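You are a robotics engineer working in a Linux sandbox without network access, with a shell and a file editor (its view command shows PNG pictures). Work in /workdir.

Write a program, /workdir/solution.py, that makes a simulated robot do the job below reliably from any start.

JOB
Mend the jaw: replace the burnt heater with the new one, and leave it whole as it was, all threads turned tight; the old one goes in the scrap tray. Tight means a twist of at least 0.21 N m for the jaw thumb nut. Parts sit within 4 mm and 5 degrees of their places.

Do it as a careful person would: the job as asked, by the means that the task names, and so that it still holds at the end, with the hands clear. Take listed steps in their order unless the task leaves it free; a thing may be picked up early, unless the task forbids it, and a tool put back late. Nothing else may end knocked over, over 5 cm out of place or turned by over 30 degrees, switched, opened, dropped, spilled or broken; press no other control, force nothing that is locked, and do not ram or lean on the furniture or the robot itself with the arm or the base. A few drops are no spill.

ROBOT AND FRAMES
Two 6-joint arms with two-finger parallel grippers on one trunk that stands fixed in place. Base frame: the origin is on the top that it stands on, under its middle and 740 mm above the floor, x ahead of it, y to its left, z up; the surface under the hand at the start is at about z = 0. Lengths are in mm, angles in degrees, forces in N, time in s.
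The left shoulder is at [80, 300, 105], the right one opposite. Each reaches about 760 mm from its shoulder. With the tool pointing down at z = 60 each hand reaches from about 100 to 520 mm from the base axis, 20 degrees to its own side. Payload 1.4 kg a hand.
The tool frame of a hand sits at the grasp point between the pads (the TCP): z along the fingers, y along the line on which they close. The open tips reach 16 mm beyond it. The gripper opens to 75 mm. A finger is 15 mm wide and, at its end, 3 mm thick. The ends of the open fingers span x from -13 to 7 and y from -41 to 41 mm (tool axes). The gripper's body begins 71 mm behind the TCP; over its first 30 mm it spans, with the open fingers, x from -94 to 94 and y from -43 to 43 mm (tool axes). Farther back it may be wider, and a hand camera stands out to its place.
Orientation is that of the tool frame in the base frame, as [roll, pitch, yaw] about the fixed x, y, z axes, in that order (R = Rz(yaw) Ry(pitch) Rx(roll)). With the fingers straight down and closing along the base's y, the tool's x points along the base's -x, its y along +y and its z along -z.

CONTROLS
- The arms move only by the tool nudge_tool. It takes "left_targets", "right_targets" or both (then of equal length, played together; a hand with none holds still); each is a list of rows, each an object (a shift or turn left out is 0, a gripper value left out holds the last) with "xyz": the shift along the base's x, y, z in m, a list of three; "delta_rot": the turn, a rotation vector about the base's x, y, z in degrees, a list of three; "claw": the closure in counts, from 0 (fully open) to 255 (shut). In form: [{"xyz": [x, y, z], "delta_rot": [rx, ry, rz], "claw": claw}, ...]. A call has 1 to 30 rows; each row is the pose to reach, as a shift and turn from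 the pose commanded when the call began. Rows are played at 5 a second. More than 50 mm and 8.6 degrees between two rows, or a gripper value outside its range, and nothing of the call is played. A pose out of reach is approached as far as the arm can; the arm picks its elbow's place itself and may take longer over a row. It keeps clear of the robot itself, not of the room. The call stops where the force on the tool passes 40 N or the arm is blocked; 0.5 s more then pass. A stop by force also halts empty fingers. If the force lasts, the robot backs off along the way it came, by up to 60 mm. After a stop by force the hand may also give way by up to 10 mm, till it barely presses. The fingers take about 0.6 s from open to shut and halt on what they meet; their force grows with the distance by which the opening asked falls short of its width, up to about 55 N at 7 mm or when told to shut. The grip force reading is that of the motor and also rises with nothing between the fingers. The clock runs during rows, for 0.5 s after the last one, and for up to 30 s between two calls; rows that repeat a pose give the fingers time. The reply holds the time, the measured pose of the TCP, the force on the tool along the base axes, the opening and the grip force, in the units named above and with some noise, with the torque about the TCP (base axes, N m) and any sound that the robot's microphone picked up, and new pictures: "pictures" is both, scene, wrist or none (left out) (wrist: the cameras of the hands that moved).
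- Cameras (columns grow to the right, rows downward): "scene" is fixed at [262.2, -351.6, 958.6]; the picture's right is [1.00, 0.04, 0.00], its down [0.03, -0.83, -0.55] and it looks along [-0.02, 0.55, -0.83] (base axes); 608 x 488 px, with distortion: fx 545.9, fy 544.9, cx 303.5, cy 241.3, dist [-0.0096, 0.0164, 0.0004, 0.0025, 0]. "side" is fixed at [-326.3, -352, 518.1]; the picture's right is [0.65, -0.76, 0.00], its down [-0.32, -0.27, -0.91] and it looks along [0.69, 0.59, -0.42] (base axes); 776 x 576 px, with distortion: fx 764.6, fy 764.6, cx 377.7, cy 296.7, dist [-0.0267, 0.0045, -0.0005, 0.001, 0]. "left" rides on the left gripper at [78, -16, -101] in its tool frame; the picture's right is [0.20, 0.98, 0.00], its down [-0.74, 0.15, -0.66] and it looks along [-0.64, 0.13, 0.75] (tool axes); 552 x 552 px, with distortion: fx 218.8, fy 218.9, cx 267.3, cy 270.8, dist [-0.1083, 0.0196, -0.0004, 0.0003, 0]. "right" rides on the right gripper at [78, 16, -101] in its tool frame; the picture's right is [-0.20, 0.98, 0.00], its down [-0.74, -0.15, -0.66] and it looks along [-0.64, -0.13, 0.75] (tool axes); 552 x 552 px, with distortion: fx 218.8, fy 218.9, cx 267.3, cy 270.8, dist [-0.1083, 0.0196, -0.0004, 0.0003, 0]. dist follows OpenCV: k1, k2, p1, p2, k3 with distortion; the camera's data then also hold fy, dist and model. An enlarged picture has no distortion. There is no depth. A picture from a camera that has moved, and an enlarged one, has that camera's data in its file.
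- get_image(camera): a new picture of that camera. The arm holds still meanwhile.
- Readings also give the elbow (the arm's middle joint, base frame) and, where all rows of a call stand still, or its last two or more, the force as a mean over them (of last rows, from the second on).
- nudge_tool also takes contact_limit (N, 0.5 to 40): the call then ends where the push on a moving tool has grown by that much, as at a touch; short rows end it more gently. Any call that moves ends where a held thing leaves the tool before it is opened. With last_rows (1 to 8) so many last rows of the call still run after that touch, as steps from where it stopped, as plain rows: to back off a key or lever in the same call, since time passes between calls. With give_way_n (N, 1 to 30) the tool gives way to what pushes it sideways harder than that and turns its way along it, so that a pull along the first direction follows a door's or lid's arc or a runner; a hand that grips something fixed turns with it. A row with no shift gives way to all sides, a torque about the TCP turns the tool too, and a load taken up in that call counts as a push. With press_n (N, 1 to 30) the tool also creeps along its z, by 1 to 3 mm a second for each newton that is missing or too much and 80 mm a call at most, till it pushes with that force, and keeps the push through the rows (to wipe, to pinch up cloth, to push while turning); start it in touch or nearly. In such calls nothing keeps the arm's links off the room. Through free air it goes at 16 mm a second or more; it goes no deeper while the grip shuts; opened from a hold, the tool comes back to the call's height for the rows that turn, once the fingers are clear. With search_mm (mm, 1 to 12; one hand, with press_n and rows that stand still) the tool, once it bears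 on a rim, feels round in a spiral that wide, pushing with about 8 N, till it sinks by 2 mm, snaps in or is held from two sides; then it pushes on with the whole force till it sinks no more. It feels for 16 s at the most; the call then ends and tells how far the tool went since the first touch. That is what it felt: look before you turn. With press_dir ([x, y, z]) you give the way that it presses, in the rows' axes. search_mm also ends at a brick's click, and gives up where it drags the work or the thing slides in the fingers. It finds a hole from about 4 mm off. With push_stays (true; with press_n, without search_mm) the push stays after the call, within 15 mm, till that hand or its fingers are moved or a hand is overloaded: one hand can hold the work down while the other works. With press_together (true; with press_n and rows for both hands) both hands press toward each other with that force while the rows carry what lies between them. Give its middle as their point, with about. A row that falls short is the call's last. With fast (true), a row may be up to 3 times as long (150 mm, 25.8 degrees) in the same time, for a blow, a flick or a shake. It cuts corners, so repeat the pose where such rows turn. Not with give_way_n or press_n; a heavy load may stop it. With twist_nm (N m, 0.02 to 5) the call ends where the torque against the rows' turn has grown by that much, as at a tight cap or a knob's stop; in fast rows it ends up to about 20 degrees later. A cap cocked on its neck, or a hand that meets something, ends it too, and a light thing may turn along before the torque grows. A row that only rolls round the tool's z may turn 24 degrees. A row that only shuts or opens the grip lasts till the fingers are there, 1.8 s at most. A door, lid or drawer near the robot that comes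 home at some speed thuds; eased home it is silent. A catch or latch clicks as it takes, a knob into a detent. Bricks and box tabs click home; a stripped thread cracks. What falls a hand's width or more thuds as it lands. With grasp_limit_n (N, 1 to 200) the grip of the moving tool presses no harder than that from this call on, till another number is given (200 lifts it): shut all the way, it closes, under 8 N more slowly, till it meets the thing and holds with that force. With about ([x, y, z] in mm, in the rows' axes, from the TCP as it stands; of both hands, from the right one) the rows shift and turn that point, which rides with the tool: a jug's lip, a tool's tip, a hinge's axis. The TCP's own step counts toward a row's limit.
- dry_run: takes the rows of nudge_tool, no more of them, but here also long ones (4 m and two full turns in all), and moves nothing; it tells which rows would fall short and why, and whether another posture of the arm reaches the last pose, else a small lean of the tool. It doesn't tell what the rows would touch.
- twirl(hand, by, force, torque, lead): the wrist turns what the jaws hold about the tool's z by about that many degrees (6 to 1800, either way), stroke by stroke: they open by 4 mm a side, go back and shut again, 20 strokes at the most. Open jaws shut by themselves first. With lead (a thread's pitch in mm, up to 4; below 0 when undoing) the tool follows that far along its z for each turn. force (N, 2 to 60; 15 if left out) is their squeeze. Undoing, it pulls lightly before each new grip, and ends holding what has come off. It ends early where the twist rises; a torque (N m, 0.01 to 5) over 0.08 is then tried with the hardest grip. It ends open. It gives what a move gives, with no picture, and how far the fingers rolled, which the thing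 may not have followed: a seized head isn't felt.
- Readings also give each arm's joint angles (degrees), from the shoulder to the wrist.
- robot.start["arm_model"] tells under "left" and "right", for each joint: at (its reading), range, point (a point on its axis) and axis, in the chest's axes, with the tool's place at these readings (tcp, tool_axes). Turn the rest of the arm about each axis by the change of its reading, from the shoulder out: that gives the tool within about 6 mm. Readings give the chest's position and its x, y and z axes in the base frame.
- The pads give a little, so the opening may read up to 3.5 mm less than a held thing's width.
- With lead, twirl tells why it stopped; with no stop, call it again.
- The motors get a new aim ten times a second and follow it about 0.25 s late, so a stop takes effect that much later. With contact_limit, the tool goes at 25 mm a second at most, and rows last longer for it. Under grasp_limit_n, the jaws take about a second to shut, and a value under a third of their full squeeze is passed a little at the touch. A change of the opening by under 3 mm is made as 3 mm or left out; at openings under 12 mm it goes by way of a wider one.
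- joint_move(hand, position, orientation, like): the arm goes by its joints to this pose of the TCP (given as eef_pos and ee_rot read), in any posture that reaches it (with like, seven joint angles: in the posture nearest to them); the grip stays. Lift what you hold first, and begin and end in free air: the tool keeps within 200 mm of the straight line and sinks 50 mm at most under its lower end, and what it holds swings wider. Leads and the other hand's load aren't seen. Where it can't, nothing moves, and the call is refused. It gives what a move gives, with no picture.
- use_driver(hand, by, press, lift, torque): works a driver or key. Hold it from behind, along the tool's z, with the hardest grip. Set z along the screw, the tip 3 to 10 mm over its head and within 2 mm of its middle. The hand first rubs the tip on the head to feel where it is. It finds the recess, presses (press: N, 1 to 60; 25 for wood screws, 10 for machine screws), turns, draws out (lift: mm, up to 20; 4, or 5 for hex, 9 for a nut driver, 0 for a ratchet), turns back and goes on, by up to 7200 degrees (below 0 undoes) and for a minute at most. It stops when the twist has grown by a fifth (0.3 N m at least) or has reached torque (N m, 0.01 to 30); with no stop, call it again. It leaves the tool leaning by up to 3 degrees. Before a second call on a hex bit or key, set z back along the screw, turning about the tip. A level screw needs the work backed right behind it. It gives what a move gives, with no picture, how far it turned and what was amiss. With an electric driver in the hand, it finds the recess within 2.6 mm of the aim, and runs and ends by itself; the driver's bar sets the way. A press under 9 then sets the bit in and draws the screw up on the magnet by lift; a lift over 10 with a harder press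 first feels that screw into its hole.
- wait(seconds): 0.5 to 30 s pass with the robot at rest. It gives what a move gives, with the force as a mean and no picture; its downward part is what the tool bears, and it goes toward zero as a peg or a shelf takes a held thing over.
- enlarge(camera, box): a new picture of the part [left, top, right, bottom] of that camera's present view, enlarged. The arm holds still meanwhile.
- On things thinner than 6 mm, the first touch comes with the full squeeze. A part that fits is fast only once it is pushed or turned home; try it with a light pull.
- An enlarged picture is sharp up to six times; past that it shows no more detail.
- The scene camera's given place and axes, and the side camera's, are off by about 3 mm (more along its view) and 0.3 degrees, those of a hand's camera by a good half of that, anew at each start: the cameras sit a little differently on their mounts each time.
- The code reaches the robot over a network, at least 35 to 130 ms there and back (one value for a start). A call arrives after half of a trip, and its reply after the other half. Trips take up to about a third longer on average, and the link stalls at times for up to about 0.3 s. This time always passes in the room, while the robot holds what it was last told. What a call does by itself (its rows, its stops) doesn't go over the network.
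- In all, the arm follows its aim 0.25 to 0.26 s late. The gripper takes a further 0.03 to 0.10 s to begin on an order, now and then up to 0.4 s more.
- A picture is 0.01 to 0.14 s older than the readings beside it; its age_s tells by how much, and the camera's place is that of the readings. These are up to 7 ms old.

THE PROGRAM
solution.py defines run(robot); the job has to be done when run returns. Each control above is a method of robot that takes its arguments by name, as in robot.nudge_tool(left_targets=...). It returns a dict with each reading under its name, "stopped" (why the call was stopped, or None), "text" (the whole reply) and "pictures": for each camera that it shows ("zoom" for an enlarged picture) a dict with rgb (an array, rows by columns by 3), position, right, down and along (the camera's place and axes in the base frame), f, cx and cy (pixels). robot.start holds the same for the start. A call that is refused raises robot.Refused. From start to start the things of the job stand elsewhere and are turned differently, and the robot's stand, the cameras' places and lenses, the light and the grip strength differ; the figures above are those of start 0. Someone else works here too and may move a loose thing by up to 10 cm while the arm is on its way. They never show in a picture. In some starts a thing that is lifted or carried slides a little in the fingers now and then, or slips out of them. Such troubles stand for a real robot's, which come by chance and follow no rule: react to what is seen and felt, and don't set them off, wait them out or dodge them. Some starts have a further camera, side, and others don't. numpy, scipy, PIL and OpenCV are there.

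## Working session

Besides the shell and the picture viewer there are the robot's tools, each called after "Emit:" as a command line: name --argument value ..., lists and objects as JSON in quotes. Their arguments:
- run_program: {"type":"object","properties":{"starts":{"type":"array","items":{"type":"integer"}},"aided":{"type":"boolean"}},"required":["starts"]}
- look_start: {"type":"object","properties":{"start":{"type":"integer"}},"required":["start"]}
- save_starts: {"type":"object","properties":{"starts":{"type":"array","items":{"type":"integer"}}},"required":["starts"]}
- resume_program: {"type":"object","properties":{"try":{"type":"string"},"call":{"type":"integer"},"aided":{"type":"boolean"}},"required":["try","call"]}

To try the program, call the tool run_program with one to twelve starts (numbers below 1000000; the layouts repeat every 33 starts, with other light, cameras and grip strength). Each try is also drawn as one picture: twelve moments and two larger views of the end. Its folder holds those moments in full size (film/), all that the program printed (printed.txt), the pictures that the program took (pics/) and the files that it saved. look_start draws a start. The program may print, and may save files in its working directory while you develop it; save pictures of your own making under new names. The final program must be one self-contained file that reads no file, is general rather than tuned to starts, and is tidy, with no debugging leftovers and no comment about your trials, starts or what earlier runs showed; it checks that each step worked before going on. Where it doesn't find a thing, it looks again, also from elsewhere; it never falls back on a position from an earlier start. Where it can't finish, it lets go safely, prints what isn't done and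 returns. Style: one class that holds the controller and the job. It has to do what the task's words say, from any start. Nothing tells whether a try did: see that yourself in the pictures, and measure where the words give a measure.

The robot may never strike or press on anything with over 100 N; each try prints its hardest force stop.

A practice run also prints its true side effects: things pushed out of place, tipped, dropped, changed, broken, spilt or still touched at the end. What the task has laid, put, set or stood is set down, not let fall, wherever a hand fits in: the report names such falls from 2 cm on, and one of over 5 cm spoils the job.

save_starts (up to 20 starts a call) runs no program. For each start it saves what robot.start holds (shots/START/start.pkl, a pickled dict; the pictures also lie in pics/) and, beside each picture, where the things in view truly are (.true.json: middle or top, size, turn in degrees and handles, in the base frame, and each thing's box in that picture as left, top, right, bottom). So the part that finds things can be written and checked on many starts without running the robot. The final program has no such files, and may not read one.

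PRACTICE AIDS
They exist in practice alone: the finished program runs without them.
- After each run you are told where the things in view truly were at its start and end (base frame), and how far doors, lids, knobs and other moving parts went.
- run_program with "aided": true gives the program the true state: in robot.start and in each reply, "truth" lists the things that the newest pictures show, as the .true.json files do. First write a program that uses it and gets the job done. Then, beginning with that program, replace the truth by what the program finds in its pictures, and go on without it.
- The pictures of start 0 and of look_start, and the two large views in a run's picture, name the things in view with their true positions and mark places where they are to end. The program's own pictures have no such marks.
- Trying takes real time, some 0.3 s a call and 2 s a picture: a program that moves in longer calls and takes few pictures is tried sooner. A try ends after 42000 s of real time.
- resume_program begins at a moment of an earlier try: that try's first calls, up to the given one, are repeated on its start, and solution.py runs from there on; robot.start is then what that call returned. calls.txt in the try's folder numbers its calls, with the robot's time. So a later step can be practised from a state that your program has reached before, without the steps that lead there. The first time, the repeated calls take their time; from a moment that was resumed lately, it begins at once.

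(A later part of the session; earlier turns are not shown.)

```bash
cd /workdir && ls && ls dev old && cat mk && wc -l src/*.py
```

```text
dev
exp
mk
old
pics
runs
shots
solution.py
src
start0
tools
view
dev:
brief.sh
e1.py
e10.py
e11.py
e12.py
e13.py
e14.py
e15.py
e16.py
e17.py
e18.py
e19.py
e2.py
e20.py
e21.py
e22.py
e3.py
e4.py
e5.py
e6.py
e7.py
e8.py
e9.py
ed.py
fits.py
fits2.py
harness.py
heights.py
lib.py
nut_plate3.pkl
nut_set.pkl
pics.py
s_all.py
s_drop.py
s_dry.py
s_loop.py
s_lost.py
s_mount.py
s_noise.py
s_nut1.py
s_nuts.py
s_rollrule.py
s_tight.py
s_wait.py
stats.py
t1.py
t2.py
t3.py
t_dry.py
t_dry2.py
t_feas.py
t_g3.py
t_grasp.py
t_grasp2.py
t_heater.py
t_home.py
t_leaf.py
t_marg.py
t_mem.py
t_mem2.py
t_n2.py
t_n3.py
t_n4.py
t_n5.py
t_n6.py
t_n7.py
t_n8.py
t_n9.py
t_nut.py
t_opt.py
t_p2.py
t_prior.py
t_rest.py
t_roll.py
t_scan.py
t_scan2.py
t_scan3.py
t_scan4.py
t_tray.py
t_v.py
t_view.py
t_way.py

old:
mk
solution_036.py
solution_038.py
src
src_022
src_023
src_025
src_027
src_031
src_033
src_036
src_038
#!/usr/bin/env python3
"""mk final | mk SCRIPT [RUN STEP [LAST]]"""
import sys,glob,pickle,base64,zlib,os
class Refused(Exception): pass
src=''.join(open(f).read() for f in sorted(glob.glob('/workdir/src/[1-9]_*.py')))
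a=sys.argv[1:]
if a[0]!='final':
    state=None; calls=0; first=0; last=int(a[3]) if len(a)>3 else 99
    if len(a)>1 and a[1]!='-':
        d=glob.glob(f'/workdir/runs/{a[1]}*')[0]; first=a[2]
        calls,st=pickle.load(open(f'{d}/ckpt_{first}.pkl','rb')); st.pop('mishaps',0); state=base64.b64encode(zlib.compress(pickle.dumps(st))).decode()
        print('resume',d[9:],'call',calls); first=int(first) if first.isdigit() else 0
    traced='calibrate_eye choose_grasp best_of travel pick set_down insert let_go hold_over lower straddle unscrew find seek tighten park fetch recover find_leaflet give_up'.split()
    src+=f'\n\nSTATE={state!r}\nCALLS0={calls}\nFIRST,LAST={first},{last}\nTRACED={traced}\n'+open('/workdir/dev/harness.py').read()+open(f'/workdir/dev/s_{a[0]}.py').read()
open('/workdir/solution.py','w').write(src); compile(src,'solution.py','exec'); os.system('date')
  102 src/1_geom.py
  136 src/2_shapes.py
  131 src/3_things.py
  255 src/4_vision.py
   87 src/5_arm.py
  802 src/6_job.py
 1513 total
```

```bash
cd /workdir && cat src/6_job.py
```

```text
# ------------------------------------------------------------------------------------------------ the job

HANDS = ('left', 'right')
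STROKE = 210  # how far the wrist turns a nut in one grip
LOOSE = 7  # how high over its seat a nut stands on the tip of its stud
TIGHT = 0.3  # the twist in N m that counts as tight, with room for the wrist's own friction


def grasps(points, yaws, leans, rolls=(0,), per_lean=1 / 8):
    """Poses of the hand in a part's axes, each with a cost for tilting and for being off the first point and yaw."""
    return [(math.dist(point, points[0]) / 8 + abs(lean) * per_lean + abs(roll) / 3 + (yaw != yaws[0]) / 2,
             pose(point, (roll, 0, 0)) @ hand_pose((0, 0, 0), yaw, lean))
            for point, yaw, lean, roll in itertools.product(points, yaws, leans, rolls)]


# How a loose part is handled: its width, the opening of the fingers, their squeeze, how far it may shift and turn
# between them, the grasps to choose from, and the costs of the yaws at which it is set down in front of the jaw.
Grip = namedtuple('Grip', 'width opening squeeze play grasps yaws')
NUT_GRIP = Grip(27.4, 42, 55, (12, 12, 12, 2, 2, 0.01),
                grasps([(0, 0, 21)], range(0, 360, 30), range(-162, 181, 18), per_lean=0.5), {0: 0})
HEATER_GRIP = Grip(12.2, 28, 50, (12, 0.3, 0.03, 0.01, 0.3, 0.2),
                   grasps(lattice(sorted(range(-46, 60, 15), key=abs), (0,), 0), (0, 180), (0, 10, 20, 30, -20)),
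                   {0: 0, 70: 7, -70: 7, 180: 15})
BAR_GRIP = Grip(13.5, 34, 50, (12, 0.3, 3, 0.1, 2, 0.2),
                grasps([(0, 0, 22.5)], (180, 0), (0, 10, 20, 30, -20), (0, 12, -12, 24, -24)),
                {90: 0, -90: 0, 0: 8, 180: 8})
GRIPS = {'bar': BAR_GRIP, 'burnt heater': HEATER_GRIP, 'new heater': HEATER_GRIP, **dict.fromkeys(STUDS, NUT_GRIP)}

# the tilts at which a nut may be let go on the table, each with the tilt at which it then comes to rest
NUT_TILTS = {0: 0, ON_SIDE: ON_SIDE, -ON_SIDE: -ON_SIDE, 108: ON_SIDE, -108: -ON_SIDE, 180: 180}


class JawMender:
    """Controls the arm and does the job. A step that has to be begun anew raises InterruptedError."""

    def __init__(self, robot):
        self.robot, self.readings = robot, robot.start
        self.lenses = {name: picture_of(data, camera_of(data)) for name, data in robot.start['pictures'].items()}
        self.mounts = {hand: inv(reading_of(robot.start, hand)) @ self.lenses[hand].pose for hand in HANDS}
        self.mishaps = InterruptedError, robot.Refused
        self.hand = self.arm = self.reading = None
        self.eye = np.eye(4)
        self.errors, self.doubt = np.zeros(len(ERROR_SPREAD)), np.diag(ERROR_SPREAD ** 2)
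        self.places = {'robot': np.eye(4)}
        self.leads = {}  # for a part that is sought: where it was lost, and then the sightings that led to nothing
        self.held = self.in_hand = None
        self.tries, self.dice = 0, np.random.default_rng(0)

    # ---------------------------------------------------------------- where the hand is

    def note(self, readings):
        self.readings, self.reading = readings, reading_of(readings, self.hand)

    def opening(self):
        return self.readings[f'{self.hand}_gripper_width']

    def terms(self):
        return error_terms(self.arm, np.array(self.readings[f'{self.hand}_joint angles'])[self.arm.used])

    def tool(self):
        """The true pose of the hand, as far as it is known."""
        return stepped(self.reading, self.terms() @ self.errors)

    def aim(self, target):
        """The reading at which the hand truly is at the target, and the joints' margin there."""
        reading = stepped(target, -self.terms() @ self.errors)
        angles, margin = inverse(self.arm, reading)
        return stepped(target, -error_terms(self.arm, angles) @ self.errors), margin

    def doubt_at(self, T):
        """By about how many mm the hand's place may be misjudged at this pose."""
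        terms = error_terms(self.arm, inverse(self.arm, T)[0])[:3, :-6]
        return math.sqrt(np.trace(terms @ self.doubt[:-6, :-6] @ terms.T))

    def place_of(self, name):
        return self.tool() @ self.in_hand if name == self.held else self.places[name]

    def shape_of(self, name):
        return placed(KINDS[name].shape, self.place_of(name))

    def things(self, *but):
        """All that stands about, as one shape."""
        return union(*(self.shape_of(name) for name in self.places if name not in but))

    def body(self):
        """The hand with what it holds, in the tool's axes."""
        load = placed(KINDS[self.held].shape, self.in_hand) if self.held else NOTHING
        return union(hand_shape(self.opening()), CAMERA, load)

    # ---------------------------------------------------------------- moving

    def send(self, steps, claw=None, **options):
        """Plays shifts and turns counted from the present pose; tells whether the call was stopped."""
        rows = [{'xyz': list(step[:3] / 1000), 'delta_rot': list(step[3:])} for step in steps]
        if claw is not None:
            rows[0]['claw'] = round(255 * (1 - claw / 75))
        self.note(self.robot.nudge_tool(**{f'{self.hand}_targets': rows}, **options))
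        if self.held and claw is None and self.opening() < GRIPS[self.held].width - 6:
            name, last, self.held = self.held, self.place_of(self.held), None
            seat = self.seat_near(name, last, 7)
            self.places[name] = levelled(last, KINDS[name].ways[0][2, 3]) if seat is None else seat
            raise InterruptedError(f'the {name} slipped from the fingers')
        return bool(self.readings['stopped'])

    def follow(self, waypoints, mm=30, **options):
        """Moves through true poses in rows of so many mm; tells whether the arm was stopped on the way."""
        waypoints = [self.tool(), *waypoints]
        path = [T for ends in zip(waypoints, waypoints[1:]) for T in between(self.arm, *ends, mm, 7.5)]
        for first in range(0, len(path), 30):
            rows = path[first:first + 30]
            stopped = self.send([gap(self.reading, self.aim(T)[0]) for T in rows], **options)
            if stopped or norm(gap(self.tool(), rows[-1])[:3]) > 30:
                return True
        return False

    def settle(self, target, within=0.9):
        """Moves straight to a pose nearby and takes out what the soft joints leave over."""
        for _ in range(3):
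            if norm(gap(self.tool(), target)) < within:
                break
            if self.follow([target], mm=12):
                raise InterruptedError('the hand met something')

    def leant(self, T):
        """This pose, with the fingers leaning by as much as the wrist needs to get there."""
        reading, margin = self.aim(T)
        return T if margin > 4 else stepped(within_limits(self.arm, reading, 4), gap(reading, T))

    def off_robot(self, T):
        """This pose, moved ahead as far as the hand needs to be well clear of the robot's own body."""
        body = self.body()
        while clearance(placed(body, self.leant(T)), ROBOT_BODY) < 30:
            T = pose((8, 0, 0)) @ T
        return T

    def clear_height(self, T, body, things):
        """How high the hand has to be over this pose for it and its load to have room."""
        room = (8 if self.held else 13) + min(1.5 * self.doubt_at(T), 20)
        for _ in range(16):
            shape = placed(body, self.leant(T))
            missing = room - min(clearance(shape, things, room), shape.edges[:, 2].min())
            if missing < 1:
                break
            T = raised(T, min(missing + 1, 10))
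        return T[2, 3]

    def way_to(self, target):
        """A way to a pose that is clear of the things. A load is carried no higher than it has to be."""
        start, body, things = self.tool(), self.body(), self.things('leaflet', 'robot')
        level = (min if self.held else max)(start[2, 3], target[2, 3])
        line = between(self.arm, start, target, 12 if self.held else 25, 12)
        way = [raised(T, level - T[2, 3]) for T in (start, *line)]
        way[1:-1] = map(self.off_robot, way[1:-1])
        heights = [self.clear_height(T, body, things) for T in way]
        heights[0], heights[-1] = max(heights[0], start[2, 3]), max(heights[-1], target[2, 3])
        return [self.leant(raised(T, height - T[2, 3])) for T, height in zip(way, maximum_filter1d(heights, 3))]

    def travel(self, target):
        """Goes to a pose, slowly with a load. Where the arm falls short of a row, the way is laid anew."""
        for _ in range(3):
            if not self.follow([*self.way_to(target), target], 8 if self.held else 30):
                return self.settle(target, within=2)
            if self.readings['stopped']:
                break
        raise InterruptedError('the arm was stopped on its way')

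    def rise(self, by):
        self.follow([self.leant(backed(self.tool(), by))], mm=6)

    def lower(self, target, beyond):
        """Feels its way down to a pose and so much beyond it; tells how far above the pose it came to rest."""
        limit = 6
        for _ in range(3):
            stopped = self.follow([raised(target, -beyond)], mm=2, contact_limit=limit)
            short = self.tool()[2, 3] - target[2, 3]
            if short < (2.5 if stopped else 1.5) or (stopped and limit > 6):
                break
            limit = 10 if stopped else limit
        return short

    def roll(self, by, rise=0, rate=22, **options):
        """Turns the hand about the upright through its fingers; tells whether it was stopped."""
        start, axis = self.tool(), -self.reading[:3, 2]
        origin = self.aim(start)[0]
        for count in range(math.ceil(abs(by) / rate), 31):
            steps = np.outer(np.arange(count + 1) / count, (0, 0, rise, 0, 0, by))
            shifts = np.array([gap(origin, self.aim(stepped(start, step))[0])[:3] for step in steps])
            if np.linalg.norm(np.diff(shifts, axis=0), axis=1).max() < 1.9:  # more, and a row is not a pure roll
                break
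        return self.send(np.c_[shifts, np.outer(steps[:, 5], axis)][1:], **options)

    def open(self, width):
        if self.held:
            self.places[self.held], self.held = self.place_of(self.held), None
        self.send([np.zeros(6)], claw=width)

    def shut(self, name, squeeze=None):
        """Shuts the fingers on a part and checks by their opening that they have it."""
        grip = GRIPS[name]
        self.send([np.zeros(6)], claw=0, grasp_limit_n=squeeze or grip.squeeze)
        if abs(self.opening() - grip.width) > 3:
            raise InterruptedError(f'the fingers missed the {name}')
        self.leads.pop(name, None)
        self.held, self.in_hand = name, centred(inv(self.tool()) @ self.places.pop(name))

    # ---------------------------------------------------------------- looking

    def hand_camera(self):
        return self.tool() @ self.eye @ self.mounts[self.hand]

    def shoot(self, camera, part=None):
        if camera == self.hand:
            self.note(self.robot.wait(seconds=0.5))
        reply = self.robot.enlarge(camera=camera, box=part) if part else self.robot.get_image(camera=camera)
        data = reply['pictures']['zoom' if part else camera]
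        return picture_of(data, self.hand_camera() if camera == self.hand else camera_of(data))

    def zoom(self, camera, shape, T, slack):
        """An enlarged picture of a shape, or None where it would be out of view."""
        lens = self.lenses[camera]
        if camera == self.hand:
            lens.pose = self.hand_camera()
        part = zoom_box(lens, shape, T, slack)
        return part and self.shoot(camera, part)

    def in_the_way(self, *but):
        """All that may hide the named things from a camera."""
        if not self.hand:
            return self.things(*but)
        load = NOTHING if self.held in (None, *but) else self.shape_of(self.held)
        return union(self.things(*but), placed(hand_shape(self.opening()), self.tool()), load)

    def calibrate_eye(self):
        """Measures where the hand's camera truly sits, from where it sees the open fingers."""
        fingers = hand_shape(self.opening())
        picture = self.zoom(self.hand, edges_of(fingers), self.tool(), 6)
        fit = fit_shape(picture, fingers, self.tool(), 7, (5, 5, 5, 0.2, 0.2, 0.2))
        if fit.support > 0.6:
            self.eye = inv(fit.pose) @ self.tool() @ self.eye
        return fit.support > 0.6

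    def take_fix(self, slack=6, parts=('bar',)):
        """Learns from a picture of the jaw where the hand truly is; tells whether the jaw was made out."""
        jaw = self.places['jaw']
        parts = [name for name in parts if self.is_home(name)]
        landmark = union(JAW.shape, *(placed(KINDS[name].shape, inv(jaw) @ self.places[name]) for name in parts))
        picture = self.zoom(self.hand, landmark, jaw, slack + 4)
        if not picture:
            return False
        spread = np.r_[[slack] * 3, [1 + slack / 6] * 3]
        fit = fit_shape(picture, landmark, jaw, slack, spread, self.in_the_way('jaw', *parts))
        if fit.support < 0.5 or fit.length < 200:
            return False
        tool, terms = self.tool(), self.terms()
        lever = np.kron(np.eye(2), jaw[:3, :3])
        lever[:3, 3:] = np.radians(np.cross(jaw[:3, :3].T, tool[:3, 3] - apply(jaw, middle_of(landmark)))).T
        noise = lever @ np.linalg.inv(fit.firm) @ lever.T + np.diag([0.1] * 3 + [0.04] * 3) ** 2
        seen = gap(tool, jaw @ inv(fit.pose) @ tool) + self.errors[-6:]
        self.errors[-6:] = self.doubt[-6:] = self.doubt[:, -6:] = 0
        self.doubt[-6:, -6:] = np.diag(ERROR_SPREAD[-6:] ** 2)
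        gain = self.doubt @ terms.T @ np.linalg.inv(terms @ self.doubt @ terms.T + noise)
        self.errors += gain @ seen
        self.doubt -= gain @ terms @ self.doubt
        return True

    def measure(self, name, slack=5):
        """Measures a thing near the place where it is thought to be; tells whether it is there."""
        kind, place, others = KINDS[name], self.place_of(name), self.in_the_way(name)
        picture = self.zoom(self.hand, kind.shape, place, slack + 3)
        if not picture:
            return False
        if name == self.held:
            frame, spread = place, np.minimum(GRIPS[name].play, slack)
        else:
            tilt = 2 if kind is NUT else 0.2 + slant(place[:3, 2]) / 6
            depth = slack / 2 if place[2, 3] > 35 else (self.doubt_at(place) + tilt) / 2
            frame, spread = levelled(place, place[2, 3]), np.array([slack, slack, depth, tilt, tilt, 5])
            if kind.shape is HEATER:  # it is round, and too thin for its depth to be seen
                spread[2:4] = 0.02
        fit = fit_lying(picture, kind.shape, frame, [inv(frame) @ place], slack, spread, others)
        if not convincing(picture, kind, fit, others, 0.15):
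            return False
        if name == self.held:
            self.in_hand = inv(self.tool()) @ fit.pose
        else:
< truncated lines 286-485 >
...= self.held
        self.open(GRIPS[name].opening)
        self.rise(30)
        if self.near_jaw(self.tool()):
            self.take_fix(parts=())
        if not self.measure(name, 8):
            raise InterruptedError(f'the {name} is not where it was put')

    def set_down(self, goal, height):
        """Lowers the held part from so high above its goal till it is borne, and lets go."""
        self.carry_over(goal, height)
        if self.lower(goal @ inv(self.in_hand), 15) > 15:
            self.rise(height)
            raise InterruptedError(f'the {self.held} did not go down')
        self.let_go()

    def free_places(self, name):
        """Other poses on the table in front of the jaw in which a part has room, each with its cost."""
        kind, jaw, here = KINDS[name], self.places['jaw'], self.place_of(name)
        things = union(self.things(name), placed(kind.shape, levelled(here)))
        if name in STUDS and self.is_home('bar'):
            things = union(things, placed(BAR.shape, jaw @ pose((0, -140, 0), 90 * UP)))
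        places = []
        for yaw, cost in GRIPS[name].yaws.items():
            found = []
            for x, y in itertools.product(range(-240, 241, 30), range(-90, -200, -25)):
                place = jaw @ pose((x, y, 0), yaw * UP) @ kind.ways[0]
                room = clearance(placed(kind.shape, place), things, 35)
                if room > 22 and norm((place[:3, 3] - self.arm.points[0])[:2]) > 150:
                    found.append((cost + norm((place - here)[:2, 3]) / 25 + (35 - room) / 10, place))
            places += sorted(found, key=itemgetter(0))[:30 // len(GRIPS[name].yaws)]
        return places

    def nut_goals(self, name, places):
        """How the held nut is set down: upright if it can be, else so that it can be taken more squarely next time."""
        def cost_of(option):
            goal, fallen, least = option
            cost = self.choose_goal(name, inv(self.in_hand), [(0, goal)])[0]
            return cost + (self.cost_of_taking(name, fallen) - least if cost < math.inf else 0)

        options = []
        for tilt, final in NUT_TILTS.items():
            way, fallen = grounded(NUT_SHAPE, (0, tilt, 0)), grounded(NUT_SHAPE, (0, final, 0))
            least = max(abs(final) - 37, 0) / 2  # the lean that the next grasp is bound to have costs this much
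            for (cost, place), yaw in itertools.product(places, range(0, 360, 30)):
                spot = pose(place[:3, 3], (outward(self.arm, place) + yaw) * UP)
                options.append((cost + least + abs(tilt - final) / 6, (spot @ way, spot @ fallen, least)))
        best = cheapest(options, cost_of)[1]
        return [(0, best[0])] if best else []

    def park(self, name):
        """Sets a part down on the table."""
        goals = self.free_places(name)
        if name != self.held:
            self.pick(name, () if name in STUDS else goals)
        self.set_down(self.best_of(self.nut_goals(name, goals) if name in STUDS else goals), 20)

    def make_room(self, name):
        """Where the hand cannot get at a part, moves the others that lie loose beside it."""
        for other in ('bar', *STUDS):
            beside = other != name and clearance(self.shape_of(name), self.shape_of(other)) < 30
            if beside and not self.is_seated(other) and self.cost_of_taking(name, self.places[name]) == math.inf:
                self.persist(self.park, other)

    def fetch(self, name, goals=()):
        """Takes a part up squarely; one that lies askew is first set down on the table."""
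        self.make_room(name)
        for _ in range(4):
            level = slant(self.places[name][:3, 2]) < 8
            self.pick(name, goals if level else ())
            if level and (name not in STUDS or slant(-self.in_hand[:3, 2]) < 8):
                return
            self.park(name)
        raise InterruptedError(f'the {name} cannot be taken squarely')

    def facing(self, goal, yaw):
        """The goal of a held nut, turned about its axis so that the hand faces so far from straight outward."""
        now = heading(self.arm, self.tool()) - bearing(self.place_of(self.held)[:, 0])
        return pose(goal[:3, 3], (outward(self.arm, goal) + yaw - now) * UP)

    # ---------------------------------------------------------------- the threads

    def nut_height(self, name):
        return (self.place_of(name) - self.home(name))[2, 3]

    def over_nut(self, name, yaw):
        """The hand's pose on a nut that is on its stud, facing so far from straight outward."""
        home = self.home(name)
        return hand_pose(home[:3, 3] + (self.nut_height(name) + 19) * UP, outward(self.arm, home) + yaw)

    def straddle(self, name, yaw):
        """Puts the open fingers round a nut on its stud; tells how high over its seat the nut stands."""
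        self.open(GRIPS[name].opening)
        if norm(gap(self.tool(), self.over_nut(name, yaw))[:3]) > 8:
            self.travel(self.leant(raised(self.over_nut(name, yaw), 32)))
            self.take_fix(10)
            self.settle(raised(self.over_nut(name, yaw), 20), within=1.5)
        else:
            if self.doubt_at(self.tool()) > 0.6:
                self.take_fix()
            self.roll(heading(self.arm, self.over_nut(name, yaw)) - heading(self.arm, self.tool()))
        self.settle(self.over_nut(name, yaw), within=1.8)
        self.take_fix()
        if not self.measure(name) or not self.is_seated(name):
            raise InterruptedError(f'the {name} is not on its stud')
        self.places[name] = raised(self.home(name), self.nut_height(name))
        return self.nut_height(name)

    def unscrew(self, name):
        """Turns a nut until a light pull lifts it off its stud; ends holding it."""
        for _ in range(25):
            height = self.straddle(name, -STROKE / 2)
            self.shut(name, None if height > 1 else 200)
            self.roll(STROKE, rise=PITCH * STROKE / 360)
            if height > LOOSE - 2:
                before = self.tool()
                self.follow([raised(before, 9)], mm=1.5, contact_limit=9)
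                if self.measure(name, 8) and self.nut_height(name) > height + 5:
                    return
                self.follow([before])
        raise RuntimeError(f'the {name} does not come off')

    def tighten(self, name):
        """Turns a nut that is nearly down until the pads slip on it; tells whether that took a twist to spare."""
        self.shut(name)
        self.roll(30 - STROKE, rise=-0.7, rate=9, twist_nm=0.2)
        twists = []
        for _ in range(6):
            self.roll(-4)
            twists.append(self.readings[f'{self.hand}_torque'][2])
            if len(twists) > 1 and not 0.12 < np.mean(twists[-2:]) < 0.55:
                break
        print(f'{name}: twist {np.mean(twists[-4:]):.2f} N m')
        return np.mean(twists[-4:]) > TIGHT

    # ---------------------------------------------------------------- the steps

    def use(self, hand):
        self.hand, self.arm = hand, arm_of(self.robot.start, hand)
        self.note(self.robot.wait(seconds=0.5))

    def survey(self):
        """Finds the jaw, takes the arm nearest to it, and finds the new heater and the tray."""
        for hand in HANDS:
            self.use(hand)
            start = self.tool()
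            around = [hand_pose(start[:3, 3] + 110 * UP, yaw, 20) for yaw in (0, -50, 50)]
            found = self.find('jaw', CLOSED_JAW, (300, 0), 520, [None, *around], sure=0)
            if norm(gap(self.tool(), start)) > 5:
                self.travel(start)
            if found:
                break
        else:
            raise RuntimeError('the jaw was not found')
        self.places['jaw'] = jaw = levelled(self.places['jaw'])
        self.places.update({name: self.home(name) for name in ('bar', 'burnt heater', *STUDS)})
        self.use(min(HANDS, key=lambda hand: norm(arm_of(self.robot.start, hand).points[0] - jaw[:3, 3])))
        calibrated = self.calibrate_eye()
        for lookout in self.lookouts(((0, -15, 0), (-40, -50, 30), (40, -50, -30))):
            self.travel(self.leant(raised(lookout, -20)))
            calibrated = calibrated or self.calibrate_eye()
            if calibrated and self.take_fix(30, parts=('bar', 'burnt heater', *STUDS)):
                break
        else:
            raise RuntimeError('the jaw cannot be made out from the hand')
        self.find_leaflet()
        self.find_big('rest', FULL_REST)
        self.places['new heater'] = self.places['rest'] @ ON_REST
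        self.find_big('tray', TRAY)

    def take_off(self, name):
        """Takes a nut or the bar off the jaw and sets it down in front of it."""
        if name in STUDS and self.is_seated(name):
            self.unscrew(name)
        if name == self.held or clearance(self.shape_of(name), placed(CLOSED_JAW.shape, self.places['jaw'])) < 8:
            self.park(name)

    def in_tray(self, name):
        ends = apply(inv(self.places['tray']) @ self.places[name], [(-55, 0, 0), (105, 0, 0)])
        return (np.abs(ends) < (106, 56, 28)).all()

    def tray_places(self):
        return [(0, self.places['tray'] @ pose(turn=yaw * UP) @ pose((-25, 0, 14.5))) for yaw in (0, 180)]

    def scrap(self, name):
        if self.in_tray(name):
            return
        self.fetch(name, self.tray_places())
        self.travel(self.leant(raised(self.best_of(self.tray_places()), 50) @ inv(self.in_hand)))
        if not self.measure('tray', 25):
            self.find_big('tray', TRAY)
        self.set_down(self.best_of(self.tray_places()), 39)
        self.measure('tray', 8)
        if not self.in_tray(name):
            raise InterruptedError(f'the {name} does not lie in the tray')

    def stand_back(self):
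        """Takes the hand to where it sees the jaw squarely from in front, with no finger in the way."""
        jaw = self.places['jaw']
        self.travel(self.leant(hand_pose(apply(jaw, (0, -40, 150)), bearing(jaw[:, 1]))))
        self.take_fix(parts=())

    def is_in_groove(self, name):
        """Whether the heater is in its place as seen from the side, where both of its ends show."""
        self.stand_back()
        return self.measure(name, 30) and self.is_home(name)

    def lay_in(self, name):
        """Lays the heater in the groove a little short of its end, and slides it home."""
        home = self.home(name)
        self.fetch(name, [(0, home)])
        self.insert(self.best_of([(0, home)]) @ pose((4.5, 0, 0)), 12)
        self.follow([pose(home[:3, :3] @ (-9, 0, 0.7)) @ self.tool()], mm=1.5, contact_limit=8)
        self.in_hand = inv(self.tool()) @ home
        self.let_go()
        if not (self.is_home(name, mm=2.5) and self.is_in_groove(name)):
            raise InterruptedError(f'the {name} does not lie in its groove')

    def close(self, name):
        """Lowers the bar over its studs onto the heater, which a mishap may have shifted."""
        if self.tries:
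            self.take_off(name)
            if not self.is_in_groove('new heater'):
                self.seek('new heater')
                self.persist(self.lay_in, 'new heater')
        self.fetch(name, [(0, self.home(name))])
        self.insert(self.best_of([(0, self.home(name))]), 27)
        self.in_hand = inv(self.tool()) @ self.home(name)
        self.let_go()
        if not self.is_home(name, mm=2.5):
            raise InterruptedError(f'the {name} does not sit on the jaw')

    def screw_on(self, name):
        """Starts a nut on its stud under a light push, runs it down with a light grip and tightens it."""
        if not self.is_seated(name):
            self.fetch(name)
            self.insert(self.facing(raised(self.home(name), LOOSE), STROKE / 2), 7)
            self.roll(-STROKE, rise=-3)
        heights = []
        for _ in range(25):
            heights.append(self.straddle(name, STROKE / 2))
            stalled = len(heights) > 4 and heights[-1] > heights[-5] - 1
            if heights[-1] < (2.5 if stalled else 1):
                if self.tighten(name):
                    return
            elif stalled:
                self.unscrew(name)
                raise InterruptedError(f'the {name} does not run down its thread')
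            else:
                self.shut(name, 20)
                self.roll(-STROKE, rise=-1.5)
        raise RuntimeError(f'the {name} does not get tight')

    def is_carrying(self):
        """Whether the hand holds a part that is clear of its seat in the jaw."""
        return self.held and norm(gap(self.home(self.held), self.place_of(self.held))[:3]) > LOOSE + 1

    def recover(self, name):
        """After a mishap, sets the part down if it is still carried, or else gets clear and finds it again."""
        if self.is_carrying():
            self.rise(12)
            self.measure(name, 12)
            self.park(name)
        else:
            self.open(GRIPS[name].opening)
            self.rise(25)
            self.seek(name)

    def persist(self, step, name):
        """Does a step with a part, and begins it anew after each mishap."""
        for self.tries in range(10):
            try:
                if self.tries:
                    self.recover(name)
                return step(name)
            except self.mishaps as mishap:
                print(mishap)
        raise RuntimeError(f'too many mishaps with the {name}')

    def withdraw(self):
        self.open(NUT_GRIP.opening)
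        self.rise(45)
        self.stand_back()
        for name in ('bar', *STUDS):
            if not self.measure(name) or not self.is_home(name, mm=4, degrees=6):
                raise RuntimeError(f'the {name} is not in its place')

    def give_up(self):
        """Sets down what is carried, in a free place or else right there, and takes the open hand away."""
        with contextlib.suppress(*self.mishaps):
            if self.is_carrying():
                self.park(self.held)
        with contextlib.suppress(*self.mishaps):
            if self.is_carrying():
                self.lower(raised(self.tool(), -self.place_of(self.held)[2, 3]), 15)
            self.open(max(self.opening(), NUT_GRIP.opening))
            self.rise(50)

    def mend(self):
        """Does the steps in their order; where one fails, it tells what is left undone."""
        steps = [*((self.take_off, name) for name in (*STUDS, 'bar')), (self.scrap, 'burnt heater'),
                 (self.lay_in, 'new heater'), (self.close, 'bar'), *((self.screw_on, name) for name in STUDS)]
        try:
            self.survey()
            while steps:
                self.persist(*steps[0])
                del steps[0]
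            self.withdraw()
            print('The jaw is mended.')
        except (RuntimeError, *self.mishaps) as reason:
            print(f'The jaw is not mended: {reason}.')
            for step, name in steps:
                print(f"Not done: {step.__name__.replace('_', ' ')} ({name})")
            self.give_up()


def run(robot):
    JawMender(robot).mend()
```

```bash
cd /workdir && cat src/5_arm.py
```

```text
# ------------------------------------------------------------------------------------------------ the arm

# How far off the readings may be: the joints' zeros, their sag, the place and heading of the arm's foot,
# the seat of the hand, and last the play that changes from one pose to the next.
ERROR_SPREAD = np.r_[[2] * 6, [1.5] * 4, 7, 7, 3, 0.5, [0.6] * 3, [0.25] * 3, [0.6] * 3, [0.2] * 3]


def arm_of(start, hand):
    model, chest = start['arm_model'][hand], framed(start['chest position'], start['chest axes'])
    used = np.flatnonzero(np.linalg.norm(model['axis'], axis=1) > 0.5)
    at, limits, axes, points = (np.array(model[key], float)[used] for key in ('at', 'range', 'axis', 'point'))
    limits[2, 0] = max(limits[2, 0], 28)  # the elbow is never stretched out
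    return SimpleNamespace(used=used, at=at, limits=limits, axes=axes @ chest[:3, :3].T, points=apply(chest, points),
                           tool=chest @ framed(model['tcp'], model['tool_axes']))


def reading_of(readings, hand):
    turn = Rotation.from_euler('xyz', readings[f'{hand}_ee_rot'], degrees=True)
    return pose(readings[f'{hand}_eef_pos'], turn.as_rotvec(degrees=True))


def forward(arm, angles):
    """The tool's pose at these joint angles, and its shift and turn for a degree of each joint."""
    T, axes, points = np.eye(4), [], []
    for axis, point, angle in zip(arm.axes, arm.points, angles - arm.at):
        axes.append(T[:3, :3] @ axis)
        points.append(apply(T, point))
        T = T @ pose(point, axis * angle) @ pose(-point)
    T = T @ arm.tool
    return T, np.vstack([np.radians(np.cross(axes, T[:3, 3] - points)).T, np.transpose(axes)])


def outward(arm, T):
    """The bearing of a pose from the arm's foot."""
    return bearing(T[:3, 3] - arm.points[0])


def heading(arm, T):
    """Which way the hand faces, counted on from straight outward so that the wrist can follow."""
    return outward(arm, T) + wrap(bearing(T[:, 1]) - 90 - outward(arm, T))


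def inverse(arm, target):
    """The joint angles for this pose, and how many degrees they keep from their limits (below zero: out of reach)."""
    angles = arm.at.copy()
    swing = outward(arm, target) - outward(arm, arm.tool)
    angles[0] += swing * arm.axes[0, 2]
    angles[5] += (heading(arm, target) - heading(arm, arm.tool) - swing) * arm.axes[5, 2]
    for _ in range(12):
        T, slopes = forward(arm, angles)
        miss = gap(T, target)
        if norm(miss) < 0.3:
            return angles, float(np.minimum(angles - arm.limits[:, 0], arm.limits[:, 1] - angles).min())
        step = np.linalg.solve(slopes.T @ slopes + 1e-3 * np.eye(6), slopes.T @ miss)
        angles = angles + step * min(1, 30 / np.abs(step).max())
    return angles, -90.0


def within_limits(arm, target, margin):
    """The pose at the target's place that is turned as nearly like it as the joints allow."""
    low, high = arm.limits[:, 0] + margin, arm.limits[:, 1] - margin
    angles, weights = np.clip(inverse(arm, target)[0], low, high), np.diag([10, 10, 10, 1, 1, 1])
    for _ in range(6):
        T, slopes = forward(arm, angles)
        bounds = np.maximum(low - angles, -20), np.minimum(high - angles, 20)
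        angles = angles + lsq_linear(weights @ slopes, weights @ gap(T, target), bounds, 'bvls').x
    return forward(arm, angles)[0]


def error_terms(arm, angles):
    """How each of the unknown errors shifts and turns the true hand away from its reading."""
    T, slopes = forward(arm, angles)
    weight_at = T[:3, :3] @ (-44, 0, -130)
    load = -np.degrees(slopes[2] + np.radians(np.cross(slopes[3:].T, weight_at))[:, 2]) / 300
    swivel = np.r_[np.radians(np.cross(UP, T[:3, 3] - arm.tool[:3, 3])), UP]
    return np.column_stack([slopes, (slopes * load)[:, 1:5], np.eye(6)[:, :3], swivel,
                            np.kron(np.eye(2), T[:3, :3]), np.eye(6)])


def between(arm, start, end, mm, degrees):
    """Poses on the way from start to end, at most so far apart, with the wrist rolling the way that it can."""
    roll = (heading(arm, end) - heading(arm, start)) * UP
    rest = gap(stepped(start, np.r_[0, 0, 0, roll]), end)
    count = math.ceil(max(norm(rest[:3]) / mm, (norm(roll) + norm(rest[3:])) / degrees, 1e-6))
    return [stepped(stepped(start, np.r_[0, 0, 0, roll] * k / count), rest * k / count) for k in range(1, count + 1)]
```

```bash
cd /workdir && sed -n 280,490p src/6_job.py
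```

```text
        fit = fit_lying(picture, kind.shape, frame, [inv(frame) @ place], slack, spread, others)
        if not convincing(picture, kind, fit, others, 0.15):
            return False
        if name == self.held:
            self.in_hand = inv(self.tool()) @ fit.pose
        else:
            self.places[name] = on_table(picture, kind.shape, fit.pose) if kind is NUT else fit.pose
        return True

    def sightings(self, name, kind, camera, middle, reach):
        """Poses of a thing, in whichever way it lies, that a camera shows round middle, each with how sure it is."""
        others, centre = self.in_the_way(name), middle_of(kind.shape)
        twins = [apply(T, centre) for other, T in self.places.items() if other != name and KINDS[other] is kind]
        vain = [apply(T, centre) for T in self.leads.get(name, [])[1:]]
        doubt = self.doubt_at(self.tool()) if camera == self.hand else 0
        highest = STUD_TOP + 3 if name in GRIPS else 0
        for score, place in scan(self.shoot(camera), kind, self.things(name, 'leaflet'), middle, reach, highest):
            picture = score > 0.25 and self.zoom(camera, placed(kind.shape, kind.ways[0]), place, 30)
            for guess in ([place, levelled(place)] if place[2, 3] else [place]) if picture else []:
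                tilt = (1.5 if kind is NUT else 0.4) + doubt / 8 + min(guess[2, 3], 6)
                spread = 22, 22, 1 + doubt / 2 + guess[2, 3] / 8, tilt, tilt, 12
                fit = fit_lying(picture, kind.shape, guess, kind.ways, 22, spread, others)
                at, eye = apply(fit.pose, centre), picture.pose[:3, 3]
                likely = at[0] > 0 and all(norm(np.cross(twin - at, eye - at)) > 18 * norm(eye - at) for twin in twins)
                if likely and fit.support > kind.faint + 0.07 and convincing(picture, kind, fit, others, 0.4):
                    doubts = (sum(math.dist(lead, at) < 20 for lead in vain) / 10 + slant(guess[:3, 2]) / 300
                              + (1 - in_sight(picture, kind.shape, fit.pose, others)) / 4)
                    yield fit.support - kind.faint + score / 3 - doubts, fit.pose

    def find(self, name, kind, middle, reach, lookouts, sure=0.43):
        """Looks for a thing from one look-out after another, ever less choosy; tells whether it was seen."""
        fixed, found = [camera for camera in self.lenses if camera not in HANDS], [(-math.inf, None)]
        for lookout in lookouts:
            if lookout is not None:
                self.travel(self.leant(lookout))
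                if 'jaw' in self.places:
                    self.take_fix(12, parts=())
            for sighting in itertools.chain(*(self.sightings(name, kind, camera, middle, reach)
                                              for camera in (fixed if lookout is None else [self.hand, *fixed]))):
                found.append(sighting)
                if sighting[0] > max(sure, 0.43):
                    break
            if max(found, key=itemgetter(0))[0] > sure:
                break
            sure -= 0.04
        if found[1:]:
            self.places[name] = max(found, key=itemgetter(0))[1]
        return bool(found[1:])

    def lookouts(self, spots):
        """Poses for the hand's camera over these places, given in the jaw's axes, each with a turn of the hand."""
        points = [(apply(self.places['jaw'], (x, y, 150)), yaw) for x, y, yaw in spots]
        return [self.off_robot(hand_pose(point, bearing(point - self.arm.points[0]) + yaw)) for point, yaw in points]

    def find_big(self, name, kind):
        spots = ((0, 0), (-120, 25), (120, -25), (-220, 60), (220, -60), (0, 90), (0, -90))
        if not self.find(name, kind, (300, 0), 520, [None, *self.lookouts((x, -90, yaw) for x, yaw in spots)]):
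            raise RuntimeError(f'the {name} was not found')
        self.places[name] = levelled(self.places[name])

    def find_leaflet(self):
        """Takes the leaflet to stand where the table that shows behind the jaw ends."""
        picture, jaw, ys = self.shoot(self.hand), self.places['jaw'], np.arange(80, 220, 4)
        pixels = project(picture, apply(jaw, lattice(range(-120, 121, 15), ys, 0))).reshape(-1, len(ys), 2)
        ends = (ys * (sample(colours_of(picture)['table'], pixels) > 0.5)).max(axis=1, initial=ys[0])
        self.places['leaflet'] = jaw @ pose((0, np.quantile(ends, 0.25), 0))

    def seek(self, name):
        """Finds a loose part again round the place where it was lost; later tries look farther, and from elsewhere."""
        self.leads.setdefault(name, []).append(self.places[name])
        last = self.leads[name][0]
        if self.tries % 3 and self.is_seated(name) and self.measure(name, 8):
            return
        x, y, _ = apply(inv(self.places['jaw']), last[:3, 3])
        spots = [(0, -20, 0), (0, -20, 70), (0, -20, -70), (-110, -60, 30), (110, -60, -30), (110, -110, -100),
                 (-110, -110, 100)]
        lookouts = self.lookouts((x + dx, np.clip(y + dy, -150, -20), yaw)
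                                 for dx, dy, yaw in np.roll(spots, -(self.tries // 3), axis=0))
        if not self.find(name, KINDS[name], last[:3, 3], 320 if self.tries < 3 else 520, lookouts):
            raise RuntimeError(f'the {name} is lost')
        if name == 'bar' and self.places[name][:3, 0] @ last[:3, 0] < 0:  # it looks the same from both ends
            self.places[name] = self.places[name] @ pose(turn=180 * UP)

    # ---------------------------------------------------------------- picking up and putting down

    def home(self, name):
        """The pose of a part in the whole jaw."""
        return self.places['jaw'] @ pose((*STUDS[name], NUT_Z) if name in STUDS
                                         else BAR_Z * UP if name == 'bar' else GROOVE_Z * UP)

    def is_home(self, name, mm=3, degrees=3):
        if name not in self.places:
            return False
        home, place = self.home(name), self.places[name]
        axis = 2 if name in STUDS else 0
        return norm(gap(home, place)[:3]) < mm and slant(home[:3, axis], place[:3, axis]) < degrees

    def seat_near(self, name, T, mm):
        """The seat of a part in the jaw or on the rest, if this pose is right over it; else None."""
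        seats = self.home(name), self.places['rest'] @ ON_REST
        return next((seat for seat in seats if norm((seat - T)[:2, 3]) < mm), None)

    def is_seated(self, name):
        place = self.place_of(name)
        seat = self.seat_near(name, place, 4.5 if name in STUDS else 8)
        return name != self.held and seat is not None and -4 < (place - seat)[2, 3] < 11 and slant(place[:3, 2]) < 12

    def awkwardness(self, name, T):
        """How tight it is for the arm and the open hand at this pose and a little above it; inf if it can't be done."""
        margin = min(self.aim(T)[1], self.aim(raised(T, 30))[1]) if slant(-T[:3, 2]) < 43 else 0
        if margin < 2:
            return math.inf
        hand = placed(union(hand_shape(GRIPS[name].opening), CAMERA), T)
        room, apart = clearance(hand, self.things(name), 15), clearance(hand, ROBOT_BODY, 40)
        scrape = max(0, -hand.edges[:, 2].min())
        if room < 0 or apart < 8 or scrape > 3:
            return math.inf
        whim = self.dice.uniform(0, 2 * self.tries)  # so that what has failed is tried another way
        return max(0, 15 - margin) / 2 + (15 - room) / 2 + (40 - apart) / 3 + 3 * scrape + 20 * abs(T[2, 1]) + whim

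    def cost_of_taking(self, name, T):
        return cheapest(GRIPS[name].grasps, lambda grasp: self.awkwardness(name, T @ grasp))[0]

    def choose_goal(self, name, grasp, goals):
        """The cost and the pose of the goal that suits the arm best with a part in this grasp."""
        start = heading(self.arm, self.place_of(name) @ grasp)
        return cheapest(goals, lambda goal: self.awkwardness(name, goal @ grasp)
                        + abs(heading(self.arm, goal @ grasp) - start) / 60)

    def choose_grasp(self, name, goals):
        """The grasp, in the part's axes, that suits its present place and, if possible, one of the goals."""
        def cost_of(grasp):
            cost = self.awkwardness(name, self.places[name] @ grasp)
            return cost + (min(self.choose_goal(name, grasp, goals)[0], 50) if goals and cost < math.inf else 0)

        grasp = cheapest(GRIPS[name].grasps, cost_of)[1]
        if grasp is None:
            raise InterruptedError(f'the {name} lies where the hand cannot take it')
        return grasp

    def best_of(self, goals):
        """The goal to which the held part is brought."""
        goal = self.choose_goal(self.held, inv(self.in_hand), goals)[1]
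        if goal is None:
            raise InterruptedError(f'the {self.held} cannot be put down in this grasp')
        return goal

    def near_jaw(self, T, mm=90):
        return norm((T - self.places['jaw'])[:2, 3]) < mm

    def pick(self, name, goals=()):
        """Takes a part up, in a grasp that suits its goals."""
        grasp = self.choose_grasp(name, goals)
        self.open(GRIPS[name].opening)
        self.travel(self.leant(backed(self.places[name] @ grasp, 40)))
        seated = self.is_seated(name)
        for slack, height in ((15, 18), (4, 12)):
            if self.near_jaw(self.tool()):
                self.take_fix()
            elif seated and self.measure('rest', slack + 8):
                self.places[name] = self.places['rest'] @ ON_REST
            if not self.measure(name, slack):
                raise InterruptedError(f'the {name} is not where it was')
            target = self.places[name] @ grasp
            self.settle(backed(target, height), within=1.2)
        if KINDS[name].shape is HEATER and not seated:  # its height has to be felt
            self.places[name] = raised(self.places[name], self.lower(raised(target, -2), 12))
            self.rise(2)
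        elif self.lower(target, 0) > 8:
            raise InterruptedError(f'the fingers met something above the {name}')
        self.shut(name)
        self.rise(16)

    def hold_over(self, goal, height, within):
        """Brings the held part over its goal, by what the camera sees of both."""
        for _ in range(4):
            self.settle(raised(goal, height) @ inv(self.in_hand), within * 0.7)
            if self.near_jaw(self.tool()):
                self.take_fix()
            if not self.measure(self.held):
                self.measure(self.held, 12)
            if norm(gap(self.place_of(self.held), raised(goal, height))[[0, 1, 5]]) < within:
                break

    def carry_over(self, goal, height):
        """Carries the held part over its goal. The bar crosses the jaw's edge lengthwise, so it cannot tip over it."""
        jaw, tool = self.places['jaw'], self.tool()
        if self.held == 'bar' and self.near_jaw(tool, 45) != self.near_jaw(goal, 45):
            turn = wrap(bearing(jaw[:, 1]) - bearing(tool[:, 1]) + 90)
            self.travel(stepped(tool, np.r_[jaw[:3, 3] + 114 * UP - tool[:3, 3], 0, 0, turn]))
        self.travel(self.leant(raised(goal, height) @ inv(self.in_hand)))
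        self.hold_over(goal, height, 3)

    def insert(self, goal, height):
        """Lowers the held part into a close fit from so high above it, and checks by touch that it got there."""
        self.carry_over(goal, height + 12)
        for _ in range(2):
            self.hold_over(goal, height, 1.2)
            if self.lower(goal @ inv(self.in_hand), 4) < 3.5:
                return
            self.rise(6)
        raise InterruptedError(f'the {self.held} did not go down')

    def let_go(self):
        """Opens the fingers, takes them off the part and looks where it lies."""
        name = self.held
        self.open(GRIPS[name].opening)
        self.rise(30)
        if self.near_jaw(self.tool()):
            self.take_fix(parts=())
        if not self.measure(name, 8):
```

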